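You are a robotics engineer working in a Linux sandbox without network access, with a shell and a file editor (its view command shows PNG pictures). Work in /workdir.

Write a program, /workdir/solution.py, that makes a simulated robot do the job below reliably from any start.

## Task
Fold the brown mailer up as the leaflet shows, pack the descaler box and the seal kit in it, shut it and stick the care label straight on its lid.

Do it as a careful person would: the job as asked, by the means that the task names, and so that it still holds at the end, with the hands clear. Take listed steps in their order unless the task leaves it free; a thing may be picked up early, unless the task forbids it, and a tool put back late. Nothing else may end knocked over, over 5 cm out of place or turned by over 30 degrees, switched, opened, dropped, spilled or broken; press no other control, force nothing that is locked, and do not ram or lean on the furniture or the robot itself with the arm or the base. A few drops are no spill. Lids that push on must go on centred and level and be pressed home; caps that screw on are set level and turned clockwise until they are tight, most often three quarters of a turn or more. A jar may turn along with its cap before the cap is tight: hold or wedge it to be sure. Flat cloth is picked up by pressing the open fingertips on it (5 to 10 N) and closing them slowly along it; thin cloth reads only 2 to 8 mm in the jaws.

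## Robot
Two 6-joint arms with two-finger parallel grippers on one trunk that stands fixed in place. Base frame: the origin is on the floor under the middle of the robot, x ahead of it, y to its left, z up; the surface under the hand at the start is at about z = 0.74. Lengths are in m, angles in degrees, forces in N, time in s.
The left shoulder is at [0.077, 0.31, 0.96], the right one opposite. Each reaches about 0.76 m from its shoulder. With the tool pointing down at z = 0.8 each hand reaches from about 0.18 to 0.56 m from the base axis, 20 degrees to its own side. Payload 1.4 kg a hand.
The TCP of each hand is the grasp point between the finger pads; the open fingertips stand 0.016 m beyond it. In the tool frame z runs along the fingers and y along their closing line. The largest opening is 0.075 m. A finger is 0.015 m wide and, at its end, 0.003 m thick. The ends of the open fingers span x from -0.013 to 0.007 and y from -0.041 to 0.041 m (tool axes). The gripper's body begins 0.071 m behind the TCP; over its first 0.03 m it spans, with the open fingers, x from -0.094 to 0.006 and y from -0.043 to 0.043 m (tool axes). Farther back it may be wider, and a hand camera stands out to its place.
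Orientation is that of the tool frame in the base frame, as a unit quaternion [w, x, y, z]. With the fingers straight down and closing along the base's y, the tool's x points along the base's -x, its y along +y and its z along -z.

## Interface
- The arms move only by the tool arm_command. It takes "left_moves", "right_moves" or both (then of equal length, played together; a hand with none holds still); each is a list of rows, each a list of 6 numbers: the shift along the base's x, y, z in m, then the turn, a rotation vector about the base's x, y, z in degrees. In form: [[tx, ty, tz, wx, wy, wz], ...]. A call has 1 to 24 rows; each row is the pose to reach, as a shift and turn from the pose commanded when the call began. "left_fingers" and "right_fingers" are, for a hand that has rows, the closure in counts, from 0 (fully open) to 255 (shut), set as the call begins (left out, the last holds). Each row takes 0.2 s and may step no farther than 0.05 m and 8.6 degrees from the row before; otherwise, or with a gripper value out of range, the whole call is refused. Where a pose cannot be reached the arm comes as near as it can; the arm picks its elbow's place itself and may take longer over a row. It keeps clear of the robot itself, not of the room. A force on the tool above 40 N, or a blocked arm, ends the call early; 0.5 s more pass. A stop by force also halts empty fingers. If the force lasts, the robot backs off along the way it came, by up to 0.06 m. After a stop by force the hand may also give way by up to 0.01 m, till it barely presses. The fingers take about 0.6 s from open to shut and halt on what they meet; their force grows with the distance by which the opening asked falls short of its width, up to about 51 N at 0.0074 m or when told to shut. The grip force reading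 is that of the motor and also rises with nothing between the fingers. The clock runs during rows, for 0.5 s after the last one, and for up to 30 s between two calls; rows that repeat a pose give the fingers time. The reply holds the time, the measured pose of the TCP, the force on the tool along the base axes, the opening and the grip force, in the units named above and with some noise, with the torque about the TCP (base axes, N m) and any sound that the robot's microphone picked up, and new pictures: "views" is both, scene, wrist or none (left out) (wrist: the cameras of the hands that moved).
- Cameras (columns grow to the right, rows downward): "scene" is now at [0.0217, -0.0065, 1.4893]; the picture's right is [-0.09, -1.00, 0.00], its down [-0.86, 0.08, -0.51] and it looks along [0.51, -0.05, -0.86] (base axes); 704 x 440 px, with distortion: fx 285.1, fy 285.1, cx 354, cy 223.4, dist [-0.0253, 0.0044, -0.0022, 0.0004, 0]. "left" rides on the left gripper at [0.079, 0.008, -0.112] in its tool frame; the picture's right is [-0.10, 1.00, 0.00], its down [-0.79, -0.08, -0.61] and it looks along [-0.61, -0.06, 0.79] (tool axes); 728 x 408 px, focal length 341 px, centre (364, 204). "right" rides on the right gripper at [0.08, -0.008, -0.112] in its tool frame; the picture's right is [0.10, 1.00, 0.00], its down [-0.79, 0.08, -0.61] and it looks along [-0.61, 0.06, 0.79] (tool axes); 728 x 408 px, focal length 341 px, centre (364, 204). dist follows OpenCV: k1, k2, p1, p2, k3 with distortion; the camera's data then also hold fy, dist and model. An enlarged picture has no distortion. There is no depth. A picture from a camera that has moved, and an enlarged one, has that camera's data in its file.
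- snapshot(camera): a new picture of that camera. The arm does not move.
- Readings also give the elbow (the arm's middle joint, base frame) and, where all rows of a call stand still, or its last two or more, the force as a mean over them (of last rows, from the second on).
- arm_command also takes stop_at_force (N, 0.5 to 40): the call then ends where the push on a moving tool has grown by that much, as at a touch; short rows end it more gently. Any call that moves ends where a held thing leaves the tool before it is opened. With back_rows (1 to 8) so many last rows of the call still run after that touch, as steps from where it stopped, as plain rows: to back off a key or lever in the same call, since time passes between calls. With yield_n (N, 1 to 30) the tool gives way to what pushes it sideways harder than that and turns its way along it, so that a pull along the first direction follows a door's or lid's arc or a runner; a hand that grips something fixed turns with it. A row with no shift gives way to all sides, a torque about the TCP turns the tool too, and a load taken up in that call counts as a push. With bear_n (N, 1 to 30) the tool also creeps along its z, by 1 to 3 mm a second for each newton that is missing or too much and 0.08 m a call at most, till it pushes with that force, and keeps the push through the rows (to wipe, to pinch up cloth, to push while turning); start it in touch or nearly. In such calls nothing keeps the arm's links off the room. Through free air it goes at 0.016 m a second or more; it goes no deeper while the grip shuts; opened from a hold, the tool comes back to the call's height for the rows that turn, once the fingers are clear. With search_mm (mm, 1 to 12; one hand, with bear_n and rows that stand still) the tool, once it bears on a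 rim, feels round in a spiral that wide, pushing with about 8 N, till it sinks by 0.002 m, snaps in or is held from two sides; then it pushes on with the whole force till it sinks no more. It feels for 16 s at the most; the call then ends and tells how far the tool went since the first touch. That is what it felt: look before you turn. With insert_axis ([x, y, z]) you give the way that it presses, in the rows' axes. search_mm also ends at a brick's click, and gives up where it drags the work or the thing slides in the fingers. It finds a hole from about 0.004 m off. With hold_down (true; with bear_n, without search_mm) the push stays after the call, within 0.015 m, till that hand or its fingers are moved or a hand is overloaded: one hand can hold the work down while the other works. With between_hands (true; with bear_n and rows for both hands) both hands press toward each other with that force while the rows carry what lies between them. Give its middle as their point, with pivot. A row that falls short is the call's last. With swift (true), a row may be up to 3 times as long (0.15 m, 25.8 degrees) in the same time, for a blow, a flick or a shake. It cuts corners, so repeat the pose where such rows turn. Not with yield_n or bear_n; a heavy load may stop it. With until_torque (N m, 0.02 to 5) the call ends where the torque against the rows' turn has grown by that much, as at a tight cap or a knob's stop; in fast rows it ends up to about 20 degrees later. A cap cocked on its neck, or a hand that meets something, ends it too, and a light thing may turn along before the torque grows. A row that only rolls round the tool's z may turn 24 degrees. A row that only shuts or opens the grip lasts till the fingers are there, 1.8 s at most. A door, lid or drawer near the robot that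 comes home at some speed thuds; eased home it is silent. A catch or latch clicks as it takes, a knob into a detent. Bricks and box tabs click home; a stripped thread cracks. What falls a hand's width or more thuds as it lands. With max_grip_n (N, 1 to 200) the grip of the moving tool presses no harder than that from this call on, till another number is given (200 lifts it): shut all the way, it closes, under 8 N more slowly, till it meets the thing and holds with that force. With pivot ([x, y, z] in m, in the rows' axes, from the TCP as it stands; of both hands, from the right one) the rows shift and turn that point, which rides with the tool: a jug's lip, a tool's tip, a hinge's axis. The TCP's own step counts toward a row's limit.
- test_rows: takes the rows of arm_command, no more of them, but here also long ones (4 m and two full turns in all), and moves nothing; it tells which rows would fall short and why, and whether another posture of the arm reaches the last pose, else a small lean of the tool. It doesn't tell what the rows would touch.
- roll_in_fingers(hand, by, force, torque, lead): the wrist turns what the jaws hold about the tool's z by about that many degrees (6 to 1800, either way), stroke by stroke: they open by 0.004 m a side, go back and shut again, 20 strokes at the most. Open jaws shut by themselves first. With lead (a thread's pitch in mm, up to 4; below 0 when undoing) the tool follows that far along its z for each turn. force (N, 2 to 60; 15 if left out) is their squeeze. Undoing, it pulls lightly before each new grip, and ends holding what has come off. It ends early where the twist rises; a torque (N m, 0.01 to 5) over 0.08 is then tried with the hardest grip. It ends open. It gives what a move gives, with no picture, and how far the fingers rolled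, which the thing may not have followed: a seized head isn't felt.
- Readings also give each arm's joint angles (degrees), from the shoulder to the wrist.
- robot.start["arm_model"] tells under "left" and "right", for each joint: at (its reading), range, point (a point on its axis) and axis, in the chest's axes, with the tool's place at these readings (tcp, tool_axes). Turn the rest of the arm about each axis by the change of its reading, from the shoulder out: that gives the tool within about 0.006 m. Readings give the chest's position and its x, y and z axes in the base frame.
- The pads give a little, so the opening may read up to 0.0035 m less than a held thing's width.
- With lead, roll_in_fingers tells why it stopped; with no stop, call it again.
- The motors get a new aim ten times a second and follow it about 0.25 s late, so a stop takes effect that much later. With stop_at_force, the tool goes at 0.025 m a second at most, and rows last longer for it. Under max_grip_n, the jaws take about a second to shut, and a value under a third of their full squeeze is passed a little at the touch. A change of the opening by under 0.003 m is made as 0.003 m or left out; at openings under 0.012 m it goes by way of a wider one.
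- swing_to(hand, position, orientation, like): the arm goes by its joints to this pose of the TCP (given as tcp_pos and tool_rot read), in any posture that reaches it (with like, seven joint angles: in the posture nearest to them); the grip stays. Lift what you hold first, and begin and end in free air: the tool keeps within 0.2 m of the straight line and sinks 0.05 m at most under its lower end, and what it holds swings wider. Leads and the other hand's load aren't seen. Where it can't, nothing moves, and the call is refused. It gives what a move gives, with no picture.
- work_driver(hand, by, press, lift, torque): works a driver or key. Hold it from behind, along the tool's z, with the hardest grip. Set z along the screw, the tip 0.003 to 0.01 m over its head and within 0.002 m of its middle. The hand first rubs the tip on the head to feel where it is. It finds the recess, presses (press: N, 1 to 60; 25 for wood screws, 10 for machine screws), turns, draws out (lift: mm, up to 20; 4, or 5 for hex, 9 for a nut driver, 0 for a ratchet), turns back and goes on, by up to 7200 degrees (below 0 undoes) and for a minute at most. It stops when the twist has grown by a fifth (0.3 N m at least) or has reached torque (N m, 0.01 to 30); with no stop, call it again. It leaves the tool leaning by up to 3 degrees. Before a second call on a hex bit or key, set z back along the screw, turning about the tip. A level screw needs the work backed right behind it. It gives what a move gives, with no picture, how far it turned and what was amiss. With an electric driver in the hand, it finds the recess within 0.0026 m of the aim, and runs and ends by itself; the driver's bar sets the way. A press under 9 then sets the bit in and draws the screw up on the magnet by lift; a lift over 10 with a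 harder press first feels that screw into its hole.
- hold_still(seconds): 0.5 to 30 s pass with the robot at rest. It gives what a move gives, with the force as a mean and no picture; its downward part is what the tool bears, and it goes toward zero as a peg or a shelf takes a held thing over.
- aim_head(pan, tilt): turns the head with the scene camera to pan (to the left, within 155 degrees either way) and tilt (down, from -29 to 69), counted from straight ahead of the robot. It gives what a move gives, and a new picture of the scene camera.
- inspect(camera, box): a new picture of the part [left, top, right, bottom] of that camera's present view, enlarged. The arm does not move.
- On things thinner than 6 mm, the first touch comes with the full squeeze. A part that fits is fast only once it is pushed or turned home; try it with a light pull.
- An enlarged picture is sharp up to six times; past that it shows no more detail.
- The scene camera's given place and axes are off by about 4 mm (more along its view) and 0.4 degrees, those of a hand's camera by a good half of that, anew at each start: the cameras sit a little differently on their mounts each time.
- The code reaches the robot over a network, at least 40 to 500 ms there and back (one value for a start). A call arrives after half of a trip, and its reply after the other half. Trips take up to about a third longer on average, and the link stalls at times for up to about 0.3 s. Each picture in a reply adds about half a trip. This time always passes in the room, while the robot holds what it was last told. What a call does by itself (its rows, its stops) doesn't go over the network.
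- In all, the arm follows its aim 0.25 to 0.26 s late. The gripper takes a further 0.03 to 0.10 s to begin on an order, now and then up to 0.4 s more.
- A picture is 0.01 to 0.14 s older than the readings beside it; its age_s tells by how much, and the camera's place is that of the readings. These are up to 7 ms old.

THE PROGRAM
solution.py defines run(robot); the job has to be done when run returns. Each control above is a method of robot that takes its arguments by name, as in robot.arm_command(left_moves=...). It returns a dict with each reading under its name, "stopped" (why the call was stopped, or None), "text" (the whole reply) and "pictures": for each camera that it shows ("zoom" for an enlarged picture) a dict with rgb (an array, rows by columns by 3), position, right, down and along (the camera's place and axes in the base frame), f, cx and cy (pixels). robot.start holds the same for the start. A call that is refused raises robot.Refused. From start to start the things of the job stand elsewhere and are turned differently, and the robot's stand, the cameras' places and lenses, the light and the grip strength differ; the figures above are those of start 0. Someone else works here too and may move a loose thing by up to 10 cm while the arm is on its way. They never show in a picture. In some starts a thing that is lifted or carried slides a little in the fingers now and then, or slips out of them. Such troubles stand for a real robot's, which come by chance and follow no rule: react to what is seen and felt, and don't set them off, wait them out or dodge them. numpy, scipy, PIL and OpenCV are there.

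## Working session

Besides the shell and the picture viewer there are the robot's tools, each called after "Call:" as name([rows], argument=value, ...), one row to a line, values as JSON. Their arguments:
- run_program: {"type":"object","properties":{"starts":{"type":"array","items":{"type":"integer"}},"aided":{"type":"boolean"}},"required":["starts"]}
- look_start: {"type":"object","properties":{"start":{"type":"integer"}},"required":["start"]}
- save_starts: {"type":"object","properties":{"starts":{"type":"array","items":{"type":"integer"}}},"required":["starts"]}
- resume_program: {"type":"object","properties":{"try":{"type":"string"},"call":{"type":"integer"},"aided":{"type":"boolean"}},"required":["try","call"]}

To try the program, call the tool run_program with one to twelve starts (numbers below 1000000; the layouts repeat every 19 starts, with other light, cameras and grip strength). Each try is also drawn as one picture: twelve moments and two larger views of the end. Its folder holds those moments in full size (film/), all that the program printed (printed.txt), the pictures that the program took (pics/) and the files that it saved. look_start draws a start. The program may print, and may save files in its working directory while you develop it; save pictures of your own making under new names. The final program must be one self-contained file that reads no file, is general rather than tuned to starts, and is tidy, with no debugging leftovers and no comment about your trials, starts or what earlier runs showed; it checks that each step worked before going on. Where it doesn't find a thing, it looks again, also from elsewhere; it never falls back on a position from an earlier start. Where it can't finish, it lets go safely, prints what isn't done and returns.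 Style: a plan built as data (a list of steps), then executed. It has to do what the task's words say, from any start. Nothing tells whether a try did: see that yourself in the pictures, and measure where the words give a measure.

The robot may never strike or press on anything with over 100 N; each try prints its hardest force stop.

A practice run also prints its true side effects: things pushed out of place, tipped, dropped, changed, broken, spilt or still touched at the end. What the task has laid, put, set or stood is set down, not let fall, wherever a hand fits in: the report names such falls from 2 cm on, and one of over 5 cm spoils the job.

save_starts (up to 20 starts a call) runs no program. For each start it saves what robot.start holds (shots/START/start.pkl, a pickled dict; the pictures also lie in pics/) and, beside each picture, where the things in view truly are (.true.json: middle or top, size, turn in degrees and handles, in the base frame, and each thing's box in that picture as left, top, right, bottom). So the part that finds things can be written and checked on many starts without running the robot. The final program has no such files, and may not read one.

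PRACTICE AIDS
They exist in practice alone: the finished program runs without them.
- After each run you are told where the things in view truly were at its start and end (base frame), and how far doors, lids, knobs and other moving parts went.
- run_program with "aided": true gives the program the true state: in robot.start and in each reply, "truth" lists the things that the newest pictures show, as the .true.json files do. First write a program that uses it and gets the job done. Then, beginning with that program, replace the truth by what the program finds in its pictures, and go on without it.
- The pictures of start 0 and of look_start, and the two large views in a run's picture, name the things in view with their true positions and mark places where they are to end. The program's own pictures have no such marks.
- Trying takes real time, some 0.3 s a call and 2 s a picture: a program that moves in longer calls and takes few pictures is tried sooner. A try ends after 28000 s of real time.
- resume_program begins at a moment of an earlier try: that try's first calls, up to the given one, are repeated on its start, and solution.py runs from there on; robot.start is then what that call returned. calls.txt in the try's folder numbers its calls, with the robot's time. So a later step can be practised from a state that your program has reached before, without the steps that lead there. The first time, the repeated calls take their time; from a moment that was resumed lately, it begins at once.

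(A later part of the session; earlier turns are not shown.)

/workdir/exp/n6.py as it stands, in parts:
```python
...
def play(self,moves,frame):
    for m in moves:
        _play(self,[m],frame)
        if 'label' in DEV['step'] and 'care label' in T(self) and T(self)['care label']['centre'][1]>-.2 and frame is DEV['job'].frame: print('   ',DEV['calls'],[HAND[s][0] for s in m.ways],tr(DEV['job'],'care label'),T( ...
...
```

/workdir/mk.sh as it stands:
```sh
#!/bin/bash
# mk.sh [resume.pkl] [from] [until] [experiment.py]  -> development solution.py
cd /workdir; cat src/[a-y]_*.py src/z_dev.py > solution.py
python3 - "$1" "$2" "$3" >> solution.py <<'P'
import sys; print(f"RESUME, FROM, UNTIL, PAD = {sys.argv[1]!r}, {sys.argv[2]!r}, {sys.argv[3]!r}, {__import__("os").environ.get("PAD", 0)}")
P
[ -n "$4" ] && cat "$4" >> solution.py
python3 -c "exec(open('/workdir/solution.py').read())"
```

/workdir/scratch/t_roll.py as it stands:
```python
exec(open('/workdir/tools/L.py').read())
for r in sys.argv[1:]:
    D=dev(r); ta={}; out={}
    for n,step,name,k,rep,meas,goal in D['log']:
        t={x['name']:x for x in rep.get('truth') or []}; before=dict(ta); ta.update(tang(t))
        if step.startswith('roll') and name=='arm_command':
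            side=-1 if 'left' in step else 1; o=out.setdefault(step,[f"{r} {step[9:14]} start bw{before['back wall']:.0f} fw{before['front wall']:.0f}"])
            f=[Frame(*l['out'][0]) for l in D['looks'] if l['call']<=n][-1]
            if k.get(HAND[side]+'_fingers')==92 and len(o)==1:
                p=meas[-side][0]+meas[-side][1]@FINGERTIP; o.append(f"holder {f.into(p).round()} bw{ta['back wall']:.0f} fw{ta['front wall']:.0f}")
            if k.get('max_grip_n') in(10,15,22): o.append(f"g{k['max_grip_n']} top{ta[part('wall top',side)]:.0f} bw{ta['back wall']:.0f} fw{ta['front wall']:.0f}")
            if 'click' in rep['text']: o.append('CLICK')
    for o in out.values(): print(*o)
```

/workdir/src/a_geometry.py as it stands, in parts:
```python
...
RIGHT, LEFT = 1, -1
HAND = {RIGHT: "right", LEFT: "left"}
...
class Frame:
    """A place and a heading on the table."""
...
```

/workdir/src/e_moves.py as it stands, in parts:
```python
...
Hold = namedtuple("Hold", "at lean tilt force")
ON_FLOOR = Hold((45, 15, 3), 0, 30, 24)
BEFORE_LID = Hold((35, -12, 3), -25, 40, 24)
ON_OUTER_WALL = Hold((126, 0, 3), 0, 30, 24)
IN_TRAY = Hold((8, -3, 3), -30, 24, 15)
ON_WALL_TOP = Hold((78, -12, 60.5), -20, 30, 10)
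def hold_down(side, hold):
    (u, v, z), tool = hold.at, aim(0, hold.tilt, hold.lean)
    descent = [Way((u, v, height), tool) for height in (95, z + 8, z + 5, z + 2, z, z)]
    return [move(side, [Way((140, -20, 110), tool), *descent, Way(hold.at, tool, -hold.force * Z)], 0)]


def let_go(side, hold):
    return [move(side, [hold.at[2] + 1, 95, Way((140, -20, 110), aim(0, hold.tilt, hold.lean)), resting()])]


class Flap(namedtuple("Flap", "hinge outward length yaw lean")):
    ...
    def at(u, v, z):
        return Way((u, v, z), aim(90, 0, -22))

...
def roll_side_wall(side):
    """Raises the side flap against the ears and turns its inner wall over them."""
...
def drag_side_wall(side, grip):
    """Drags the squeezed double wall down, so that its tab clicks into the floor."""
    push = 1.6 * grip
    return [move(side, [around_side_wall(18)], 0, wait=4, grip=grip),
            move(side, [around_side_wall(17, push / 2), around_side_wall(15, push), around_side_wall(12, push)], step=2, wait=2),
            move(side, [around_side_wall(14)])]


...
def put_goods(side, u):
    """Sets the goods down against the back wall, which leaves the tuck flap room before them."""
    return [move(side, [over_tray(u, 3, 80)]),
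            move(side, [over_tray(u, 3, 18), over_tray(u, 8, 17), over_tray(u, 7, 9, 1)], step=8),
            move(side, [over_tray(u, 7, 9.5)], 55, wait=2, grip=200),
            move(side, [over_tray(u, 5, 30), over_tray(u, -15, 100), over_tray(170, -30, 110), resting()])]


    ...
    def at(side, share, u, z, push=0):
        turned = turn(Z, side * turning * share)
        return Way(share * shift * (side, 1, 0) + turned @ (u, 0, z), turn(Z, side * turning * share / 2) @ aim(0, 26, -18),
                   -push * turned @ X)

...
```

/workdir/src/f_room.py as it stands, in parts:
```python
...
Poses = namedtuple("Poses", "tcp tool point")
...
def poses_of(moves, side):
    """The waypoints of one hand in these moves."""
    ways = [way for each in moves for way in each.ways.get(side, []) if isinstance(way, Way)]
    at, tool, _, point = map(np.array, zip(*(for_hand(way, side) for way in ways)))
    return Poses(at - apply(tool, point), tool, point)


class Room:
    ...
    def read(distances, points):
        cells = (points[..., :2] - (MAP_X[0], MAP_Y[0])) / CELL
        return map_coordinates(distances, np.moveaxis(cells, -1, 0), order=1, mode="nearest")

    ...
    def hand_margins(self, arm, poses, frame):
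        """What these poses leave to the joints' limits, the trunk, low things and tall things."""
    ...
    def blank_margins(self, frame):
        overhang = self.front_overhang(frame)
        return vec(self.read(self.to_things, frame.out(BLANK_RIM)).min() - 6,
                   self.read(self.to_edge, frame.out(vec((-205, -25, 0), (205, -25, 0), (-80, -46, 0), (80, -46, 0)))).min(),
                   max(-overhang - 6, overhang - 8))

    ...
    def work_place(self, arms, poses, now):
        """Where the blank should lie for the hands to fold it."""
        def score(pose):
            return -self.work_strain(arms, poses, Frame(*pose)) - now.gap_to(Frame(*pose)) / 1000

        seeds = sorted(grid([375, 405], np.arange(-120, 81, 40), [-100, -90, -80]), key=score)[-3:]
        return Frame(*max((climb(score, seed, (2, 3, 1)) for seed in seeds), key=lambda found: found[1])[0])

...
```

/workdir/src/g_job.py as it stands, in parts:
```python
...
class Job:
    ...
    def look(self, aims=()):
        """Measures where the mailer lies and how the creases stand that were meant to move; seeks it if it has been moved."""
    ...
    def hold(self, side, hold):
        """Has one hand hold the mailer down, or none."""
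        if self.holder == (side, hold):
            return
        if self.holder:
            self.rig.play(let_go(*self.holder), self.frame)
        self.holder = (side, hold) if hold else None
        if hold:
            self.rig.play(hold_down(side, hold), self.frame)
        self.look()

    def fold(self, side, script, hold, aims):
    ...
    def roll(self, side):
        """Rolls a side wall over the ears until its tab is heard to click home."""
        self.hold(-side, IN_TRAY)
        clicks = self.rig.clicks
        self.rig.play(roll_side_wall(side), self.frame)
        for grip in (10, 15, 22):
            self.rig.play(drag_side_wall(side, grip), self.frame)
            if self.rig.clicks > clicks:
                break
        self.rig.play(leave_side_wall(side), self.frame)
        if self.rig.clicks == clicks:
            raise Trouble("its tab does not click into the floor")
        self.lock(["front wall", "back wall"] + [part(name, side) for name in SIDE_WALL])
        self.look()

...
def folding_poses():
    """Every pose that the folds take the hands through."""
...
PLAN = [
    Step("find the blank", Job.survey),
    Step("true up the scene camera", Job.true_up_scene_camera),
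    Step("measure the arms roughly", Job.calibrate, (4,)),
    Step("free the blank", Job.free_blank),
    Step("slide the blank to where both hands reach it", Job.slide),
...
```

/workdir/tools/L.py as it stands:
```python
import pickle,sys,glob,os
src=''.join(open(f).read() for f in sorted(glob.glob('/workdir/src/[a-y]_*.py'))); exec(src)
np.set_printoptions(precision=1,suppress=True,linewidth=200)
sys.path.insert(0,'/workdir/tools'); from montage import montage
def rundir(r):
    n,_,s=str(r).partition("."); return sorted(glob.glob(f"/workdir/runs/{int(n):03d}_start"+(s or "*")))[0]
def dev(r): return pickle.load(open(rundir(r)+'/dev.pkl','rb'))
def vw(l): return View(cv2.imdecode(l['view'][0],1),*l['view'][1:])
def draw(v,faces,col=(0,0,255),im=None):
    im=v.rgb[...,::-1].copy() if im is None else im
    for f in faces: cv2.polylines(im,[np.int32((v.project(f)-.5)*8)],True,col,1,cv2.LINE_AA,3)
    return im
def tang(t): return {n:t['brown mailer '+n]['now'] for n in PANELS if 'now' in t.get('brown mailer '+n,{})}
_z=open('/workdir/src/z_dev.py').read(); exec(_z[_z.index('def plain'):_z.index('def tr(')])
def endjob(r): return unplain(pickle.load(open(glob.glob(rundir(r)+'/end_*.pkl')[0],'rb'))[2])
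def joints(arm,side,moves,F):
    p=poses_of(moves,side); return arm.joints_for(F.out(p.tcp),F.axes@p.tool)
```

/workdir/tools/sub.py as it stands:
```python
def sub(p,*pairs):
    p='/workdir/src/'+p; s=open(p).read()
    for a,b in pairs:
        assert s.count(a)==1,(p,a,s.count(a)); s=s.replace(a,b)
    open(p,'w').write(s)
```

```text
============================================================================================================================================================================================================================================================================================================================================================================================================================================================================================================================================================================================================================================================================================================================================================================================================================================================================================================================================================================================================================================================================================================================================================================================================================================================================================================================================================================================================================================================================================================================================================================================================================================================================================================================================================================================================================================================================================================================================================================
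 TROUBLE in [20] roll the left side wall: its tab does not click into the floor calls 302 real 467 sim 778.5 clicks 0 box [395. -61. -91.] seal [-366.   39.   17.] y73 t0 desc [-286.   10.   17.] y68 t0 care [320. 105.  75.] y-35 t0 bw=86 rfe=98 low=51 lwt=44 liw=67 rbe=98 riw=9 rlw=-8

start 6: the program ran to its end; ended at 784 s after 307 calls; force stops 0; side effects: cs box is still touched; cs box right front ear is still touched; picture: runs/088_start6/film.png
truly, at the start (base frame, m): brown mailer middle [0.416, 0.016, 0.741], turned -106.0 degrees; descaler box middle [0.398, 0.265, 0.758], turned -105.0 degrees; brown mailer inside top [0.42, 0.015, 0.742], turned -106.0 degrees; seal kit middle [0.48, 0.248, 0.758], turned -100.0 degrees; care label middle [0.523, -0.354, 0.815], turned -107.0 degrees; brown mailer right front ear middle [0.319, -0.059, 0.741], turned to 0.0 degrees (shut 90.0, open 0.0); brown mailer right inner wall middle [0.369, -0.15, 0.741], turned to -0.0 degrees (shut 90.0, open 0.0); brown mailer right wall top middle [0.377, -0.12, 0.741], turned to -0.0 degrees (shut 90.0, open 0.0); brown mailer right outer wall middle [0.386, -0.09, 0.741], turned to 0.0 degrees (shut 90.0, open 0.0); brown mailer right back ear middle [0.459, -0.099, 0.741], turned to 0.0 degrees (shut 90.0, open 0.0); brown mailer front wall middle [0.344, 0.036, 0.741], turned to 0.0 degrees (shut 90.0, open 0.0); brown mailer left front ear middle [0.372, 0.13, 0.741], turned to -0.0 degrees (shut 90.0, open 0.0); brown mailer back wall middle [0.488, -0.005, 0.741], turned to -0.0 degrees (shut 90.0, open 0.0); brown mailer left outer wall middle [0.446, 0.122, 0.741], turned to 0.1 degrees (shut 90.0, open 0.0); brown mailer left wall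 top middle [0.454, 0.152, 0.741], turned to -0.1 degrees (shut 90.0, open 0.0); brown mailer right lid wing middle [0.534, -0.115, 0.741], turned to 0.0 degrees (shut 90.0, open 0.0)
truly, at the end (base frame, m): brown mailer middle [0.394, -0.015, 0.741], turned -90.0 degrees; descaler box middle [0.402, 0.283, 0.757], turned -104.0 degrees; brown mailer inside top [0.398, -0.015, 0.742], turned -90.0 degrees; seal kit middle [0.484, 0.267, 0.757], turned -99.0 degrees; care label middle [0.523, -0.354, 0.815], turned -107.0 degrees; brown mailer front wall middle [0.349, -0.015, 0.77], turned to 91.5 degrees (shut 90.0, open 0.0); brown mailer back wall middle [0.443, -0.015, 0.77], turned to 84.7 degrees (shut 90.0, open 0.0); brown mailer right front ear middle [0.369, -0.09, 0.768], turned to 101.4 degrees (shut 90.0, open 0.0); brown mailer right back ear middle [0.423, -0.093, 0.77], turned to 93.6 degrees (shut 90.0, open 0.0); brown mailer right outer wall middle [0.395, -0.125, 0.741], turned to 0.7 degrees (shut 90.0, open 0.0); brown mailer left front ear middle [0.369, 0.063, 0.768], turned to 89.3 degrees (shut 90.0, open 0.0); brown mailer left back ear middle [0.423, 0.063, 0.77], turned to 89.0 degrees (shut 90.0, open 0.0); brown mailer lid middle [0.45, -0.015, 0.843], turned to 0.2 degrees (shut 90.0, open 0.0); brown mailer left wall top middle [0.394, 0.101, 0.789], turned to 42.9 degrees (shut 90.0, open 0.0); brown mailer left inner wall middle [0.394, 0.075, 0.801], turned to 64.6 degrees (shut 90.0, open 0.0); brown mailer left outer wall middle [0.394, 0.084, 0.764], turned to 51.2 degrees (shut 90.0, open 0.0)
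truly, parts that move: brown mailer right front ear turns from 90 (shut) to 0 (open) degrees: 0 at the start, -28.6 to 172 on the way, 101.4 at the end; brown mailer right inner wall turns from 90 (shut) to 0 (open) degrees: -0 at the start, -0 to 24.3 on the way, 8.3 at the end; brown mailer right wall top turns from 90 (shut) to 0 (open) degrees: -0 at the start, -0 to 20.6 on the way, 6.2 at the end; brown mailer right outer wall turns from 90 (shut) to 0 (open) degrees: 0 at the start, -0.4 to 1.4 on the way, 0.7 at the end; brown mailer right back ear turns from 90 (shut) to 0 (open) degrees: 0 at the start, -13.3 to 164.1 on the way, 93.6 at the end; brown mailer front wall turns from 90 (shut) to 0 (open) degrees: 0 at the start, 0 to 153.7 on the way, 91.5 at the end; brown mailer left front ear turns from 90 (shut) to 0 (open) degrees: -0 at the start, -28.6 to 170.7 on the way, 89.3 at the end; brown mailer back wall turns from 90 (shut) to 0 (open) degrees: -0 at the start, -0 to 147.3 on the way, 84.7 at the end
3.2 0. ] s0.93 bw=87/87 lid=0/0

[20] roll the left side wall  #280 [400.6 -15.4 -91.2] e[ 3.6  3.6 -0.2] s0.69 rbe=71/94
MOVED
  #40 descaler box [ 4. 17. -1.] near 71 in free the blank
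  #40 seal kit [ 4. 18. -1.] near 74 in free the blank
  #40 care set board [ 4. 18. -1.] near 61 in free the blank

============================================================================================================================================================================================================================================================================================================================================================================================================================================================================================================================================================================================================================================================================================================================================================================================================================================================================================================================================================================================================================================================================================================================================================================================================================================================================================================================================================================================================================================================================================================================================================================================================================================================================================================================================================================================================================================================================================================================================================================
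 TROUBLE in [20] roll the left side wall: its tab does not click into the floor calls 307 real 462 sim 784.2 clicks 0 box [394. -15. -90.] seal [-282.   90.   17.] y-9 t0 desc [-298.    8.   17.] y-14 t0 care [339. 129.  75.] y-17 t0 bw=85 rfe=101 low=51 lwt=43 liw=65 riw=8 rwt=6 rbe=94 rlw=-8

start 7: the program ran to its end; ended at 1122 s after 440 calls; force stops 0; side effects: none; picture: runs/088_start7/film.png
truly, at the start (base frame, m): brown mailer middle [0.383, -0.033, 0.741], turned -57.0 degrees; descaler box middle [0.499, 0.327, 0.757], turned 82.0 degrees; brown mailer inside top [0.387, -0.031, 0.742], turned -57.0 degrees; seal kit middle [0.415, 0.335, 0.757], turned 88.0 degrees; care label middle [0.389, -0.364, 0.815], turned -62.0 degrees; brown mailer front wall middle [0.321, -0.074, 0.741], turned to 0.0 degrees (shut 90.0, open 0.0); brown mailer left front ear middle [0.268, 0.009, 0.741], turned to -0.0 degrees (shut 90.0, open 0.0); brown mailer right front ear middle [0.376, -0.155, 0.741], turned to -0.0 degrees (shut 90.0, open 0.0); brown mailer left outer wall middle [0.323, 0.059, 0.741], turned to -0.0 degrees (shut 90.0, open 0.0); brown mailer left wall top middle [0.306, 0.085, 0.741], turned to -0.0 degrees (shut 90.0, open 0.0); brown mailer right outer wall middle [0.444, -0.125, 0.741], turned to -0.0 degrees (shut 90.0, open 0.0); brown mailer left inner wall middle [0.289, 0.11, 0.741], turned to -0.0 degrees (shut 90.0, open 0.0); care set board middle [0.457, 0.331, 0.744], turned 85.0 degrees; brown mailer back wall middle [0.446, 0.008, 0.741], turned to -0.0 degrees (shut 90.0, open 0.0); brown mailer right wall top middle [0.461, -0.151, 0.741], turned to -0.0 degrees (shut 90.0, open 0.0); trim ring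 middle [0.581, 0.54, 0.758], turned -90.0 degrees
truly, at the end (base frame, m): brown mailer middle [0.414, 0.031, 0.741], turned -68.0 degrees; seal kit middle [0.407, 0.054, 0.751], turned 24.0 degrees; care label middle [0.425, 0.014, 0.798], turned -68.0 degrees; label feeder middle [0.442, -0.336, 0.777], turned -62.0 degrees; care set board middle [0.457, 0.331, 0.744], turned 85.0 degrees; trim ring middle [0.581, 0.47, 0.758], turned -90.0 degrees; trim ring middle [0.581, 0.54, 0.758], turned -90.0 degrees; brown mailer left wall top middle [0.384, 0.104, 0.799], turned to 96.0 degrees (shut 90.0, open 0.0); panel dial rack middle [0.621, 0.505, 0.749], turned -90.0 degrees; panel dial middle [0.629, 0.47, 0.756], turned -90.0 degrees; panel dial middle [0.629, 0.54, 0.756], turned -90.0 degrees; brown mailer left outer wall middle [0.383, 0.106, 0.77], turned to 89.6 degrees (shut 90.0, open 0.0); brown mailer left inner wall middle [0.385, 0.101, 0.77], turned to 83.3 degrees (shut 90.0, open 0.0); brown mailer left front ear middle [0.359, 0.094, 0.768], turned to 90.0 degrees (shut 90.0, open 0.0); brown mailer left lid wing middle [0.388, 0.096, 0.776], turned to 98.0 degrees (shut 90.0, open 0.0); display bezel middle [0.669, 0.505, 0.753], turned -90.0 degrees
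truly, parts that move: brown mailer front wall turns from 90 (shut) to 0 (open) degrees: 0 at the start, 0 to 152.1 on the way, 89.3 at the end; brown mailer left front ear turns from 90 (shut) to 0 (open) degrees: -0 at the start, -26.3 to 172 on the way, 90 at the end; brown mailer right front ear turns from 90 (shut) to 0 (open) degrees: -0 at the start, -26.3 to 170.6 on the way, 89.9 at the end; brown mailer left outer wall turns from 90 (shut) to 0 (open) degrees: -0 at the start, -0.4 to 90.5 on the way, 89.6 at the end; brown mailer left wall top turns from 90 (shut) to 0 (open) degrees: -0 at the start, -0 to 99.9 on the way, 96 at the end; brown mailer right outer wall turns from 90 (shut) to 0 (open) degrees: -0 at the start, -0.9 to 90.5 on the way, 89.6 at the end; brown mailer left inner wall turns from 90 (shut) to 0 (open) degrees: -0 at the start, -0 to 108 on the way, 83.3 at the end; brown mailer back wall turns from 90 (shut) to 0 (open) degrees: -0 at the start, -0 to 152 on the way, 91.1 at the end
1814772 0.7682926829268293
  #437 [416.6  32.9 -67.9] e[2.6 1.9 0.1] s0.68 tf=115/88 llw=91/98
on lid [20.   3.1 60. ] -0.8197163471020303 0.6829268292682927

[32] take the hands awayMOVED
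  #400 brown mailer [ 50. -14.   0.] near 93 in stick the label on the lid
  #400 descaler box [ 65. -10.   0.] near 58 in stick the label on the lid
  #400 seal kit [ 38. -14.   0.] near 71 in stick the label on the lid

============================================================================================================================================================================================================================================================================================================================================================================================================================================================================================================================================================================================================================================================================================================================================================================================================================================================================================================================================================================================================================================================================================================================================================================================================================================================================================================================================================================================================================================================================================================================================================================================================================================================================================================================================================================================================================================================================================================================================================================
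 DONE calls 440 real 638 sim 1121.7 clicks 2 box [414.  31. -68.] seal [-24.   2.  11.] y92 t0 desc [34.  2. 11.] y90 t0 care [20.  4. 58.] y0 t3 rwt=95 riw=85 liw=83 lwt=96 rlw=98 llw=98

start 8: the program ran to its end; ended at 816 s after 321 calls; force stops 0; side effects: cs box is still touched; cs box right front ear is still touched; picture: runs/088_start8/film.png
truly, at the start (base frame, m): brown mailer middle [0.401, -0.092, 0.741], turned -111.0 degrees; descaler box middle [0.488, 0.298, 0.757], turned -79.0 degrees; brown mailer inside top [0.405, -0.094, 0.742], turned -111.0 degrees; seal kit middle [0.57, 0.318, 0.757], turned -74.0 degrees; care label middle [0.465, -0.409, 0.815], turned -83.0 degrees; brown mailer right outer wall middle [0.361, -0.195, 0.741], turned to -0.0 degrees (shut 90.0, open 0.0); brown mailer right wall top middle [0.35, -0.224, 0.741], turned to -0.0 degrees (shut 90.0, open 0.0); brown mailer right inner wall middle [0.339, -0.253, 0.741], turned to -0.0 degrees (shut 90.0, open 0.0); brown mailer right front ear middle [0.297, -0.158, 0.741], turned to -0.0 degrees (shut 90.0, open 0.0); brown mailer right back ear middle [0.434, -0.21, 0.741], turned to 0.0 degrees (shut 90.0, open 0.0); brown mailer front wall middle [0.331, -0.065, 0.741], turned to 0.0 degrees (shut 90.0, open 0.0); brown mailer back wall middle [0.471, -0.119, 0.741], turned to -0.0 degrees (shut 90.0, open 0.0); brown mailer right lid wing middle [0.506, -0.234, 0.741], turned to 0.0 degrees (shut 90.0, open 0.0); brown mailer left front ear middle [0.368, 0.026, 0.741], turned to -0.0 degrees (shut 90.0, open 0.0); brown mailer lid middle [0.54, -0.146, 0.741], turned to -0.0 degrees (shut 90.0, open 0.0); brown mailer left outer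 wall middle [0.441, 0.01, 0.741], turned to -0.0 degrees (shut 90.0, open 0.0)
truly, at the end (base frame, m): brown mailer middle [0.395, -0.024, 0.742], turned -91.0 degrees; descaler box middle [0.488, 0.298, 0.757], turned -79.0 degrees; brown mailer inside top [0.399, -0.024, 0.743], turned -91.0 degrees; seal kit middle [0.57, 0.318, 0.757], turned -74.0 degrees; brown mailer front wall middle [0.35, -0.023, 0.77], turned to 91.9 degrees (shut 90.0, open 0.0); brown mailer back wall middle [0.443, -0.025, 0.771], turned to 86.2 degrees (shut 90.0, open 0.0); brown mailer right front ear middle [0.368, -0.1, 0.767], turned to 95.7 degrees (shut 90.0, open 0.0); brown mailer right back ear middle [0.421, -0.101, 0.769], turned to 94.3 degrees (shut 90.0, open 0.0); brown mailer right outer wall middle [0.393, -0.134, 0.741], turned to 0.9 degrees (shut 90.0, open 0.0); brown mailer left front ear middle [0.371, 0.055, 0.769], turned to 89.3 degrees (shut 90.0, open 0.0); brown mailer left back ear middle [0.424, 0.054, 0.771], turned to 89.4 degrees (shut 90.0, open 0.0); brown mailer lid middle [0.447, -0.026, 0.844], turned to 0.5 degrees (shut 90.0, open 0.0); brown mailer left wall top middle [0.397, 0.093, 0.79], turned to 40.5 degrees (shut 90.0, open 0.0); brown mailer left inner wall middle [0.397, 0.066, 0.803], turned to 66.3 degrees (shut 90.0, open 0.0); brown mailer left outer wall middle [0.397, 0.075, 0.765], turned to 51.3 degrees (shut 90.0, open 0.0); brown mailer left lid wing middle [0.449, 0.068, 0.845], turned to 0.0 degrees (shut 90.0, open 0.0)
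truly, parts that move: brown mailer right outer wall turns from 90 (shut) to 0 (open) degrees: -0 at the start, -0.6 to 0.9 on the way, 0.9 at the end; brown mailer right wall top turns from 90 (shut) to 0 (open) degrees: -0 at the start, -0 to 19.4 on the way, 5.6 at the end; brown mailer right inner wall turns from 90 (shut) to 0 (open) degrees: -0 at the start, -0 to 24.8 on the way, 8.4 at the end; brown mailer right front ear turns from 90 (shut) to 0 (open) degrees: -0 at the start, -28.4 to 171.8 on the way, 95.7 at the end; brown mailer right back ear turns from 90 (shut) to 0 (open) degrees: 0 at the start, -14.7 to 165.1 on the way, 94.3 at the end; brown mailer front wall turns from 90 (shut) to 0 (open) degrees: 0 at the start, 0 to 153.7 on the way, 91.9 at the end; brown mailer back wall turns from 90 (shut) to 0 (open) degrees: -0 at the start, -0 to 147.9 on the way, 86.2 at the end; brown mailer right lid wing turns from 90 (shut) to 0 (open) degrees: 0 at the start, -37.4 to 54.2 on the way, -8 at the end

[18] fold in the left front ear  #282 [393.8 -23.2 -92.8] e[-4.2  2.8  0.2] s0.94 fw=86/86 lfe=100/98

[19] set the back wall upright  #287 [393.9 -23.3 -92.8] e[-4.1  2.7  0.2] s0.93 bw=88/87 lid=1/0

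[20] roll the left side wall  #293 [393.3 -22.2 -92.6] e[-3.7  2.8  0.4] s0.65 rfe=112/97
 (eased)MOVED

============================================================================================================================================================================================================================================================================================================================================================================================================================================================================================================================================================================================================================================================================================================================================================================================================================================================================================================================================================================================================================================================================================================================================================================================================================================================================================================================================================================================================================================================================================================================================================================================================================================================================================================================================================================================================================================================================================================================================================================
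 TROUBLE in [20] roll the left side wall: its tab does not click into the floor calls 321 real 486 sim 816.2 clicks 0 box [395. -24. -91.] seal [-345.  169.   17.] y17 t0 desc [-324.   87.   17.] y12 t0 care [384.  77.  75.] y8 t0 rbe=94 rwt=6 riw=8 low=51 lwt=40 liw=66 rfe=96 rlw=-8 bw=86

start 10: the program ran to its end; ended at 267 s after 109 calls; force stops 0; side effects: none; picture: runs/088_start10/film.png
truly, at the start (base frame, m): brown mailer middle [0.319, -0.005, 0.741], turned -75.0 degrees; descaler box middle [0.353, 0.281, 0.757], turned -157.0 degrees; brown mailer inside top [0.323, -0.004, 0.742], turned -75.0 degrees; seal kit middle [0.389, 0.205, 0.757], turned -152.0 degrees; care label middle [0.416, -0.363, 0.815], turned -79.0 degrees; brown mailer left wall top middle [0.282, 0.132, 0.741], turned to -0.0 degrees (shut 90.0, open 0.0); brown mailer left outer wall middle [0.29, 0.101, 0.741], turned to -0.0 degrees (shut 90.0, open 0.0); brown mailer left inner wall middle [0.274, 0.161, 0.741], turned to -0.0 degrees (shut 90.0, open 0.0); brown mailer left back ear middle [0.364, 0.109, 0.741], turned to 0.0 degrees (shut 90.0, open 0.0); brown mailer right front ear middle [0.274, -0.119, 0.741], turned to -0.0 degrees (shut 90.0, open 0.0); brown mailer front wall middle [0.247, -0.024, 0.741], turned to 0.0 degrees (shut 90.0, open 0.0); brown mailer left front ear middle [0.223, 0.071, 0.741], turned to -0.0 degrees (shut 90.0, open 0.0); care set board middle [0.371, 0.243, 0.744], turned -154.0 degrees; brown mailer right outer wall middle [0.348, -0.111, 0.741], turned to -0.0 degrees (shut 90.0, open 0.0); brown mailer left lid wing middle [0.439, 0.125, 0.741], turned to 0.0 degrees (shut 90.0, open 0.0); brown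 mailer right wall top middle [0.356, -0.141, 0.741], turned to -0.0 degrees (shut 90.0, open 0.0)
truly, at the end (base frame, m): brown mailer middle [0.355, -0.064, 0.741], turned -77.0 degrees; descaler box middle [0.353, 0.281, 0.757], turned -157.0 degrees; brown mailer inside top [0.359, -0.063, 0.742], turned -77.0 degrees; seal kit middle [0.389, 0.205, 0.757], turned -152.0 degrees; care label middle [0.416, -0.363, 0.815], turned -79.0 degrees; brown mailer back wall middle [0.428, -0.048, 0.741], turned to 0.0 degrees (shut 90.0, open 0.0); brown mailer right outer wall middle [0.379, -0.172, 0.741], turned to -0.0 degrees (shut 90.0, open 0.0); brown mailer right back ear middle [0.447, -0.144, 0.741], turned to 0.0 degrees (shut 90.0, open 0.0); brown mailer front wall middle [0.282, -0.08, 0.741], turned to 0.0 degrees (shut 90.0, open 0.0); brown mailer right wall top middle [0.385, -0.202, 0.741], turned to 0.1 degrees (shut 90.0, open 0.0); brown mailer right front ear middle [0.305, -0.176, 0.741], turned to 0.0 degrees (shut 90.0, open 0.0); brown mailer right inner wall middle [0.392, -0.232, 0.741], turned to -0.0 degrees (shut 90.0, open 0.0); brown mailer lid middle [0.5, -0.032, 0.741], turned to -0.0 degrees (shut 90.0, open 0.0); brown mailer left outer wall middle [0.331, 0.043, 0.741], turned to -0.0 degrees (shut 90.0, open 0.0); brown mailer right lid wing middle [0.521, -0.123, 0.741], turned to 0.1 degrees (shut 90.0, open 0.0); brown mailer left back ear middle [0.405, 0.048, 0.741], turned to 0.1 degrees (shut 90.0, open 0.0)
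truly, parts that move: brown mailer left wall top turns from 90 (shut) to 0 (open) degrees: -0 at the start, -0 to 0.1 on the way, 0.1 at the end; brown mailer left outer wall turns from 90 (shut) to 0 (open) degrees: -0 at the start, -0 to -0 on the way, -0 at the end; brown mailer left inner wall turns from 90 (shut) to 0 (open) degrees: -0 at the start, -0 to -0 on the way, 0 at the end; brown mailer left back ear turns from 90 (shut) to 0 (open) degrees: 0 at the start, 0 to 0.1 on the way, 0.1 at the end; brown mailer right front ear turns from 90 (shut) to 0 (open) degrees: -0 at the start, -0 to -0 on the way, 0 at the end; brown mailer front wall turns from 90 (shut) to 0 (open) degrees: 0 at the start, 0 to 0 on the way, 0 at the end; brown mailer left front ear turns from 90 (shut) to 0 (open) degrees: -0 at the start, -0 to -0 on the way, 0 at the end; brown mailer right outer wall turns from 90 (shut) to 0 (open) degrees: -0 at the start, -0 to -0 on the way, -0 at the end
 -66.4 -76.7] e[ 0.5 -1.4  0.3] s0.96 
  goal [363. -64. -82.] [ -0.1 122.3  77.2] [  9.2  -3.6  11.4 -19.8] [20.3  6.3  6.2 75. ] 10.41 now 20.37
  #87 [354.9 -65.9 -77.5] e[-0.1 -1.9 -0.5] s0.97 
  #91 [354.8 -65.8 -77.5] e[-0.2 -1.8 -0.5] s0.95 

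[5] measure the arms cal 1.2>0.7 cal 0.6>0.2 cal 1.2>0.9 cal 0.9>0.6 cal 2.1>1.1 cal 2.3>1.4 cal 1.3>0.6 cal 1.3>0.9MOVED

============================================================================================================================================================================================================================================================================================================================================================================================================================================================================================================================================================================================================================================================================================================================================================================================================================================================================================================================================================================================================================================================================================================================================================================================================================================================================================================================================================================================================================================================================================================================================================================================================================================================================================================================================================================================================================================================================================================================================================================
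 TROUBLE in [5] measure the arms: the right hand cannot reach that far calls 109 real 160 sim 267.1 clicks 0 box [355. -64. -77.] seal [-254.   94.   17.] y-75 t0 desc [-337.   76.   17.] y-80 t0 care [305.  -8.  75.] y-2 t0
```

```bash
cd /workdir
python3 scratch/t_roll.py 88.4 88.6 88.7 88.8; python3 tools/lg.py 88.8 288 319 | cut -c1-150; cat tools/vl.py
```

```text
88.4 left  start bw87 fw86 holder [12.  5.  4.] bw86 fw92 g10 top65 bw86 fw91 g15 top67 bw86 fw91 g22 top74 bw86 fw91
88.6 left  start bw87 fw87 holder [12.  4.  4.] bw85 fw92 g10 top67 bw85 fw91 g15 top71 bw85 fw91 g22 top72 bw85 fw91
88.7 left  start bw90 fw85 holder [ 8. -4.  4.] bw88 fw85 g10 top72 bw88 fw85 CLICK
88.7 right start bw88 fw85 holder [-11.  -3.   3.] bw88 fw86 g10 top69 bw88 fw85 CLICK
88.8 left  start bw87 fw86 holder [11.  5.  4.] bw87 fw92 g10 top66 bw86 fw91 g15 top68 bw86 fw91 g22 top69 bw86 fw91
#289 @[398. -26. 0.] -93.0 t0
#291 r[9 0 5]e[1 3 2]w0 fw=89 @[398. -25. 0.] -93.0 t0
#292 r[10 4 4]e[2 7 1]w0 fw=92 @[397. -25. 0.] -93.0 t0
#294 l[-215 -16 79]e[-2 -1 -1]w0 
#295 l[-215 -15 11]e[-1 0 -1]w0 
#296 l[-197 -18 3]e[ 0 -3 -1]w0 
#297 l[-169 -16 61]e[ 1 -1 1]w0 bw=87 low=18 lwt=12 liw=26
#298 l[-70 -5 104]e[-1 -1 0]w0 low=83
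#299 l[-95 -5 100]e[-2 -1 -2]w48 low=87 lwt=9 liw=22
#300 l[-64 -1 40]e[0 3 1]w48 low=90 lwt=66 liw=56
#301 l[-67 1 31]e[0 5 4]w32 liw=77 @[398. -25. 0.] -93.0 t0
#302 l[-71 1 19]e[0 5 4]w24 liw=93
#303 l[-80 0 18]e[-2 4 0]w5 lfe=90 lbe=90 liw=114
#304 l[-80 0 18]e[-2 4 0]w6 
#306 lwt=69 liw=111 @[397. -25. 0.] -93.0 t0
#308 @[397. -24. 1.] -92.0 t1
#309 l[-80 -4 9]e[-2 0 -9]w6 @[396. -24. 1.] -92.0 t1
#311 rfe=96 @[395. -24. 0.] -91.0 t0
#313 @[395. -24. 1.] -91.0 t0
#314 l[-81 -6 8]e[ -3 -2 -10]w6 @[395. -24. 1.] -91.0 t1
#317 @[395. -24. 0.] -91.0 t0
#319 @[395. -24. 1.] -91.0 t0
# vl.py run call [call...]  (negative = from the end); raw with r suffix
exec(open('/workdir/tools/L.py').read())
D=dev(sys.argv[1]); ims=[]; names=[]
for a in sys.argv[2:]:
    raw=a.endswith('r'); k=int(a.rstrip('r')); l=D['looks'][k] if k<0 else [l for l in D['looks'] if l['call']==k][0]; v=vw(l)
    ims.append(draw(v,[] if raw else mailer_faces(Frame(*l['out'][0]),l['out'][1]))); names.append(l['call'])
montage(ims,2,'/workdir/scratch/m.png',1.0,names)
```

```bash
cd /workdir; ls runs/088_start8/*.pkl | tail -4; python3 - <<'E'
exec(open('/workdir/tools/L.py').read())
ims=[]
for r in('88.8','88.7'):
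    l=[l for l in dev(r)['looks'] if l['step'].startswith('roll the left')][0]; ims.append(draw(vw(l),[]))
cv2.imwrite('scratch/m.png',np.hstack([cv2.resize(i,(800,int(800*ims[0].shape[0]/ims[0].shape[1]))) for i in ims]))
E
```

```text
runs/088_start8/s16_260.pkl
runs/088_start8/s17_275.pkl
runs/088_start8/s18_282.pkl
runs/088_start8/s19_287.pkl
```

View /workdir/scratch/m.png

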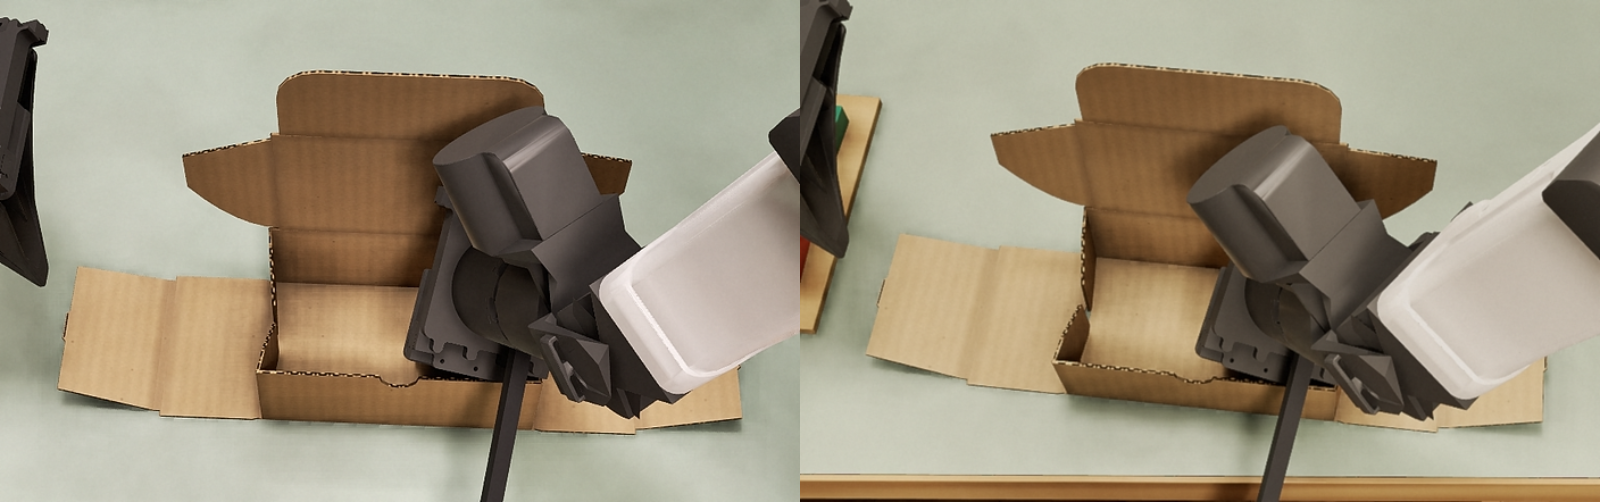

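```bash
cd /workdir; python3 - <<'E'
exec(open('tools/sub.py').read())
sub('e_moves.py',("IN_TRAY = Hold((8, -3, 3), -30, 24, 15)","IN_TRAY = Hold((20, -17, 3), -22, 20, 15)"))
sub('g_job.py',('''        for grip in (10, 15, 22):
            self.rig.play(drag_side_wall(side, grip), self.frame)
            if self.rig.clicks > clicks:
                break
''','''        for grip in (10, 15, 15, 22):
            self.rig.play(drag_side_wall(side, grip), self.frame)
            if self.rig.clicks > clicks:
                break
            self.release()
'''),('''        if self.holder:
            self.rig.play(let_go(*self.holder), self.frame)
        self.holder = (side, hold) if hold else None
        if hold:
            self.rig.play(hold_down(side, hold), self.frame)
        self.look()
''','''        self.release()
        if hold:
            self.holder = side, hold
            self.rig.play(hold_down(side, hold), self.frame)
        self.look()

    def release(self):
        if self.holder:
            self.rig.play(let_go(*self.holder), self.frame)
            self.holder = None
'''))
E
sed -i 's/unplain(pickle.load(open(glob.glob(rundir(r)/unplain(pickle.load(open(glob.glob(rundir(r)/' tools/L.py
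grep -v '^====' runs/088_start10/printed.txt | cut -c1-130 | sed -n '10,32p' | grep -v '^$'
cat > scratch/t_tight.py <<'E'
exec(open('/workdir/tools/L.py').read())
j=endjob(sys.argv[1]); R=j.room; arms=j.rig.arms; F=Frame(*map(float,sys.argv[2:5])) if len(sys.argv)>2 else R.work_place(arms,folding_poses(),j.frame); print(F.pose,R.blank_margins(F))
items=[(s.arguments[1].__name__,s.arguments[0],s.arguments[1](s.arguments[0])) for s in PLAN if s.action is Job.fold]+[('roll',s,roll_side_wall(s)) for s in HAND]+[('put',-1,put_goods(-1,-28))]+[('hold%d'%h.at[0],s,hold_down(s,h)) for s in HAND for h in(ON_FLOOR,BEFORE_LID,ON_OUTER_WALL,IN_TRAY,ON_WALL_TOP)]
for n,s,m in items:
    p=poses_of(m,s); M=np.array([R.hand_margins(arms[s],Poses(*(x[i:i+1] for x in p)),F) for i in range(len(p.tcp))])
    if M.min()<14: print(n,HAND[s][0],*[f'{k}:{M[:,c].min():.0f}@{M[:,c].argmin()}/{len(M)}' for c,k in enumerate(('joint','trunk','low','tall')) if M[:,c].min()<14])
E
python3 scratch/t_tight.py 88.10; python3 scratch/t_tight.py 88.0; PAD=1900 ./mk.sh 088_start8/s19_287.pkl "" "roll the right"
```

```text
[4] slide the blank to where both hands reach it  goal [363. -64. -82.] [ -0.1 122.3  77.2] [  9.2  -3.6  11.4 -19.8] [20.3  6.3  
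  #43 [349.5 -61.1 -74.7] e[ 0.5 -2.1  0.3] s0.96 
  #52 [351.3 -68.2 -75.4] e[ 0.3 -1.2 -0.4] s0.96 
  #61 [352.6 -67.6 -76.1] e[ 0.6 -1.6 -0.1] s0.97 
  #65 [352.6 -67.6 -76.1] e[ 0.6 -1.6 -0.1] s0.95 
  goal [363. -64. -82.] [ -0.1 122.3  77.2] [  9.2  -3.6  11.4 -19.8] [20.3  6.3  6.2 75. ] 10.41 now 22.39
  #74 [353.4 -66.5 -76.7] e[ 0.4 -1.5  0.3] s0.97 
  #78 [353.5 -66.4 -76.7] e[ 0.5 -1.4  0.3] s0.96 
  goal [363. -64. -82.] [ -0.1 122.3  77.2] [  9.2  -3.6  11.4 -19.8] [20.3  6.3  6.2 75. ] 10.41 now 20.37
  #87 [354.9 -65.9 -77.5] e[-0.1 -1.9 -0.5] s0.97 
  #91 [354.8 -65.8 -77.5] e[-0.2 -1.8 -0.5] s0.95 
[5] measure the arms cal 1.2>0.7 cal 0.6>0.2 cal 1.2>0.9 cal 0.9>0.6 cal 2.1>1.1 cal 2.3>1.4 cal 1.3>0.6 cal 1.3>0.9MOVED
 TROUBLE in [5] measure the arms: the right hand cannot reach that far calls 109 real 160 sim 267.1 clicks 0 box [355. -64. -77.] 
[367. -64. -80.] [ -1.1 122.9  83.5]
pry_side l low:13@1/51
pry_wing r tall:7@3/51
raise_lid r tall:10@27/28
straighten_wing r joint:4@12/21
crease_front_wall r trunk:-3@4/37
fold_back_ear r joint:10@0/45 tall:-4@1/45
fold_front_ear l joint:12@2/32 low:12@23/32
fold_wing r tall:-9@1/21
roll r low:11@2/26 tall:-20@4/26
roll l trunk:8@25/26 low:10@1/26
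hold35 l trunk:7@5/8
[365. -55. -90.] [  1.4 135.   71.2]
pry_side l low:8@1/51
raise_lid r tall:12@27/28
crease_back_wall r tall:13@0/27
crease_front_wall r trunk:-1@3/37
fold_back_ear l low:11@1/45
fold_front_ear l low:10@20/32
roll r tall:-3@1/26
roll l low:4@1/26
```

Call:
resume_program(try="088_start8", call=286, aided=true)

```text
start 8: the program ran to its end; ended at 837 s after 46 calls; force stops 0; side effects: cs box is still touched; cs box front is still touched; cs box lid is still touched; picture: runs/089_start8/film.png
truly, at the start (base frame, m): brown mailer middle [0.401, -0.092, 0.741], turned -111.0 degrees; descaler box middle [0.488, 0.298, 0.757], turned -79.0 degrees; brown mailer inside top [0.405, -0.094, 0.742], turned -111.0 degrees; seal kit middle [0.57, 0.318, 0.757], turned -74.0 degrees; care label middle [0.465, -0.409, 0.815], turned -83.0 degrees; brown mailer right outer wall middle [0.361, -0.195, 0.741], turned to -0.0 degrees (shut 90.0, open 0.0); brown mailer right wall top middle [0.35, -0.224, 0.741], turned to -0.0 degrees (shut 90.0, open 0.0); brown mailer right inner wall middle [0.339, -0.253, 0.741], turned to -0.0 degrees (shut 90.0, open 0.0); brown mailer right front ear middle [0.297, -0.158, 0.741], turned to -0.0 degrees (shut 90.0, open 0.0); brown mailer right back ear middle [0.434, -0.21, 0.741], turned to 0.0 degrees (shut 90.0, open 0.0); brown mailer front wall middle [0.331, -0.065, 0.741], turned to 0.0 degrees (shut 90.0, open 0.0); brown mailer back wall middle [0.471, -0.119, 0.741], turned to -0.0 degrees (shut 90.0, open 0.0); brown mailer right lid wing middle [0.506, -0.234, 0.741], turned to 0.0 degrees (shut 90.0, open 0.0); brown mailer left front ear middle [0.368, 0.026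, 0.741], turned to -0.0 degrees (shut 90.0, open 0.0); brown mailer lid middle [0.54, -0.146, 0.741], turned to -0.0 degrees (shut 90.0, open 0.0); brown mailer left outer wall middle [0.441, 0.01, 0.741], turned to -0.0 degrees (shut 90.0, open 0.0)
truly, at the end (base frame, m): brown mailer middle [0.397, -0.026, 0.741], turned -94.0 degrees; descaler box middle [0.488, 0.298, 0.757], turned -79.0 degrees; brown mailer inside top [0.401, -0.027, 0.742], turned -94.0 degrees; seal kit middle [0.57, 0.318, 0.757], turned -74.0 degrees; care label middle [0.465, -0.409, 0.815], turned -83.0 degrees; brown mailer front wall middle [0.35, -0.023, 0.77], turned to 87.1 degrees (shut 90.0, open 0.0); brown mailer left front ear middle [0.375, 0.054, 0.769], turned to 89.4 degrees (shut 90.0, open 0.0); brown mailer left inner wall middle [0.402, 0.049, 0.771], turned to 86.9 degrees (shut 90.0, open 0.0); brown mailer left outer wall middle [0.403, 0.055, 0.77], turned to 89.5 degrees (shut 90.0, open 0.0); brown mailer left wall top middle [0.402, 0.052, 0.799], turned to 92.4 degrees (shut 90.0, open 0.0); brown mailer back wall middle [0.444, -0.03, 0.77], turned to 89.0 degrees (shut 90.0, open 0.0); brown mailer left back ear middle [0.429, 0.05, 0.769], turned to 89.4 degrees (shut 90.0, open 0.0); brown mailer right inner wall middle [0.392, -0.102, 0.771], turned to 88.5 degrees (shut 90.0, open 0.0); brown mailer right front ear middle [0.364, -0.103, 0.769], turned to 89.4 degrees (shut 90.0, open 0.0); brown mailer right outer wall middle [0.392, -0.107, 0.77], turned to 89.5 degrees (shut 90.0, open 0.0); brown mailer lid middle [0.445, -0.03, 0.844], turned to 0.1 degrees (shut 90.0, open 0.0)
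truly, parts that move: brown mailer right outer wall turns from 90 (shut) to 0 (open) degrees: -0 at the start, -0.6 to 90.5 on the way, 89.5 at the end; brown mailer right wall top turns from 90 (shut) to 0 (open) degrees: -0 at the start, -0 to 103.3 on the way, 90.8 at the end; brown mailer right inner wall turns from 90 (shut) to 0 (open) degrees: -0 at the start, -0 to 104.5 on the way, 88.5 at the end; brown mailer right front ear turns from 90 (shut) to 0 (open) degrees: -0 at the start, -28.4 to 171.8 on the way, 89.4 at the end; brown mailer right back ear turns from 90 (shut) to 0 (open) degrees: 0 at the start, -14.7 to 165.1 on the way, 89.4 at the end; brown mailer front wall turns from 90 (shut) to 0 (open) degrees: 0 at the start, 0 to 153.7 on the way, 87.1 at the end; brown mailer back wall turns from 90 (shut) to 0 (open) degrees: -0 at the start, -0 to 147.9 on the way, 89 at the end; brown mailer right lid wing turns from 90 (shut) to 0 (open) degrees: 0 at the start, -37.4 to 54.2 on the way, -8 at the end

[20] roll the left side wall  #292 [393.9 -23.4 -92.9] e[-4.1  2.6  0.1] s0.71 rfe=106/98 rbe=74/94
   ! 305 heard: click
  #310 [394.8 -21.9 -93.1] e[-3.2  3.1 -0.1] s0.64 rfe=106/98 rbe=70/94 rlw=-14/-8

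[21] roll the right side wall  #315 [393.5 -22.8 -93.2] e[-3.5  3.2 -0.2] s0.73 
   ! 328 heard: click
  #333 [393.  -24.7 -93.3] e[-4.   1.3  0.7] s0.67 
MOVED

============================================================================================================================================================================================================================================================================================================================================================================================================================================================================================================================================================================================================================================================================================================================================================================================================================================================================================================================================================================================================================================================================================================================================================================================================================================================================================================================================================================================================================================================================================================================================================================================================================================================================================================================================================================================================================================================================================================================================================================
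 DONE calls 333 real 382 sim 836.9 clicks 2 box [397. -26. -94.] seal [-355.  149.   17.] y20 t0 desc [-330.   68.   17.] y15 t0 care [377.  95.  75.] y11 t0 rlw=-8
```

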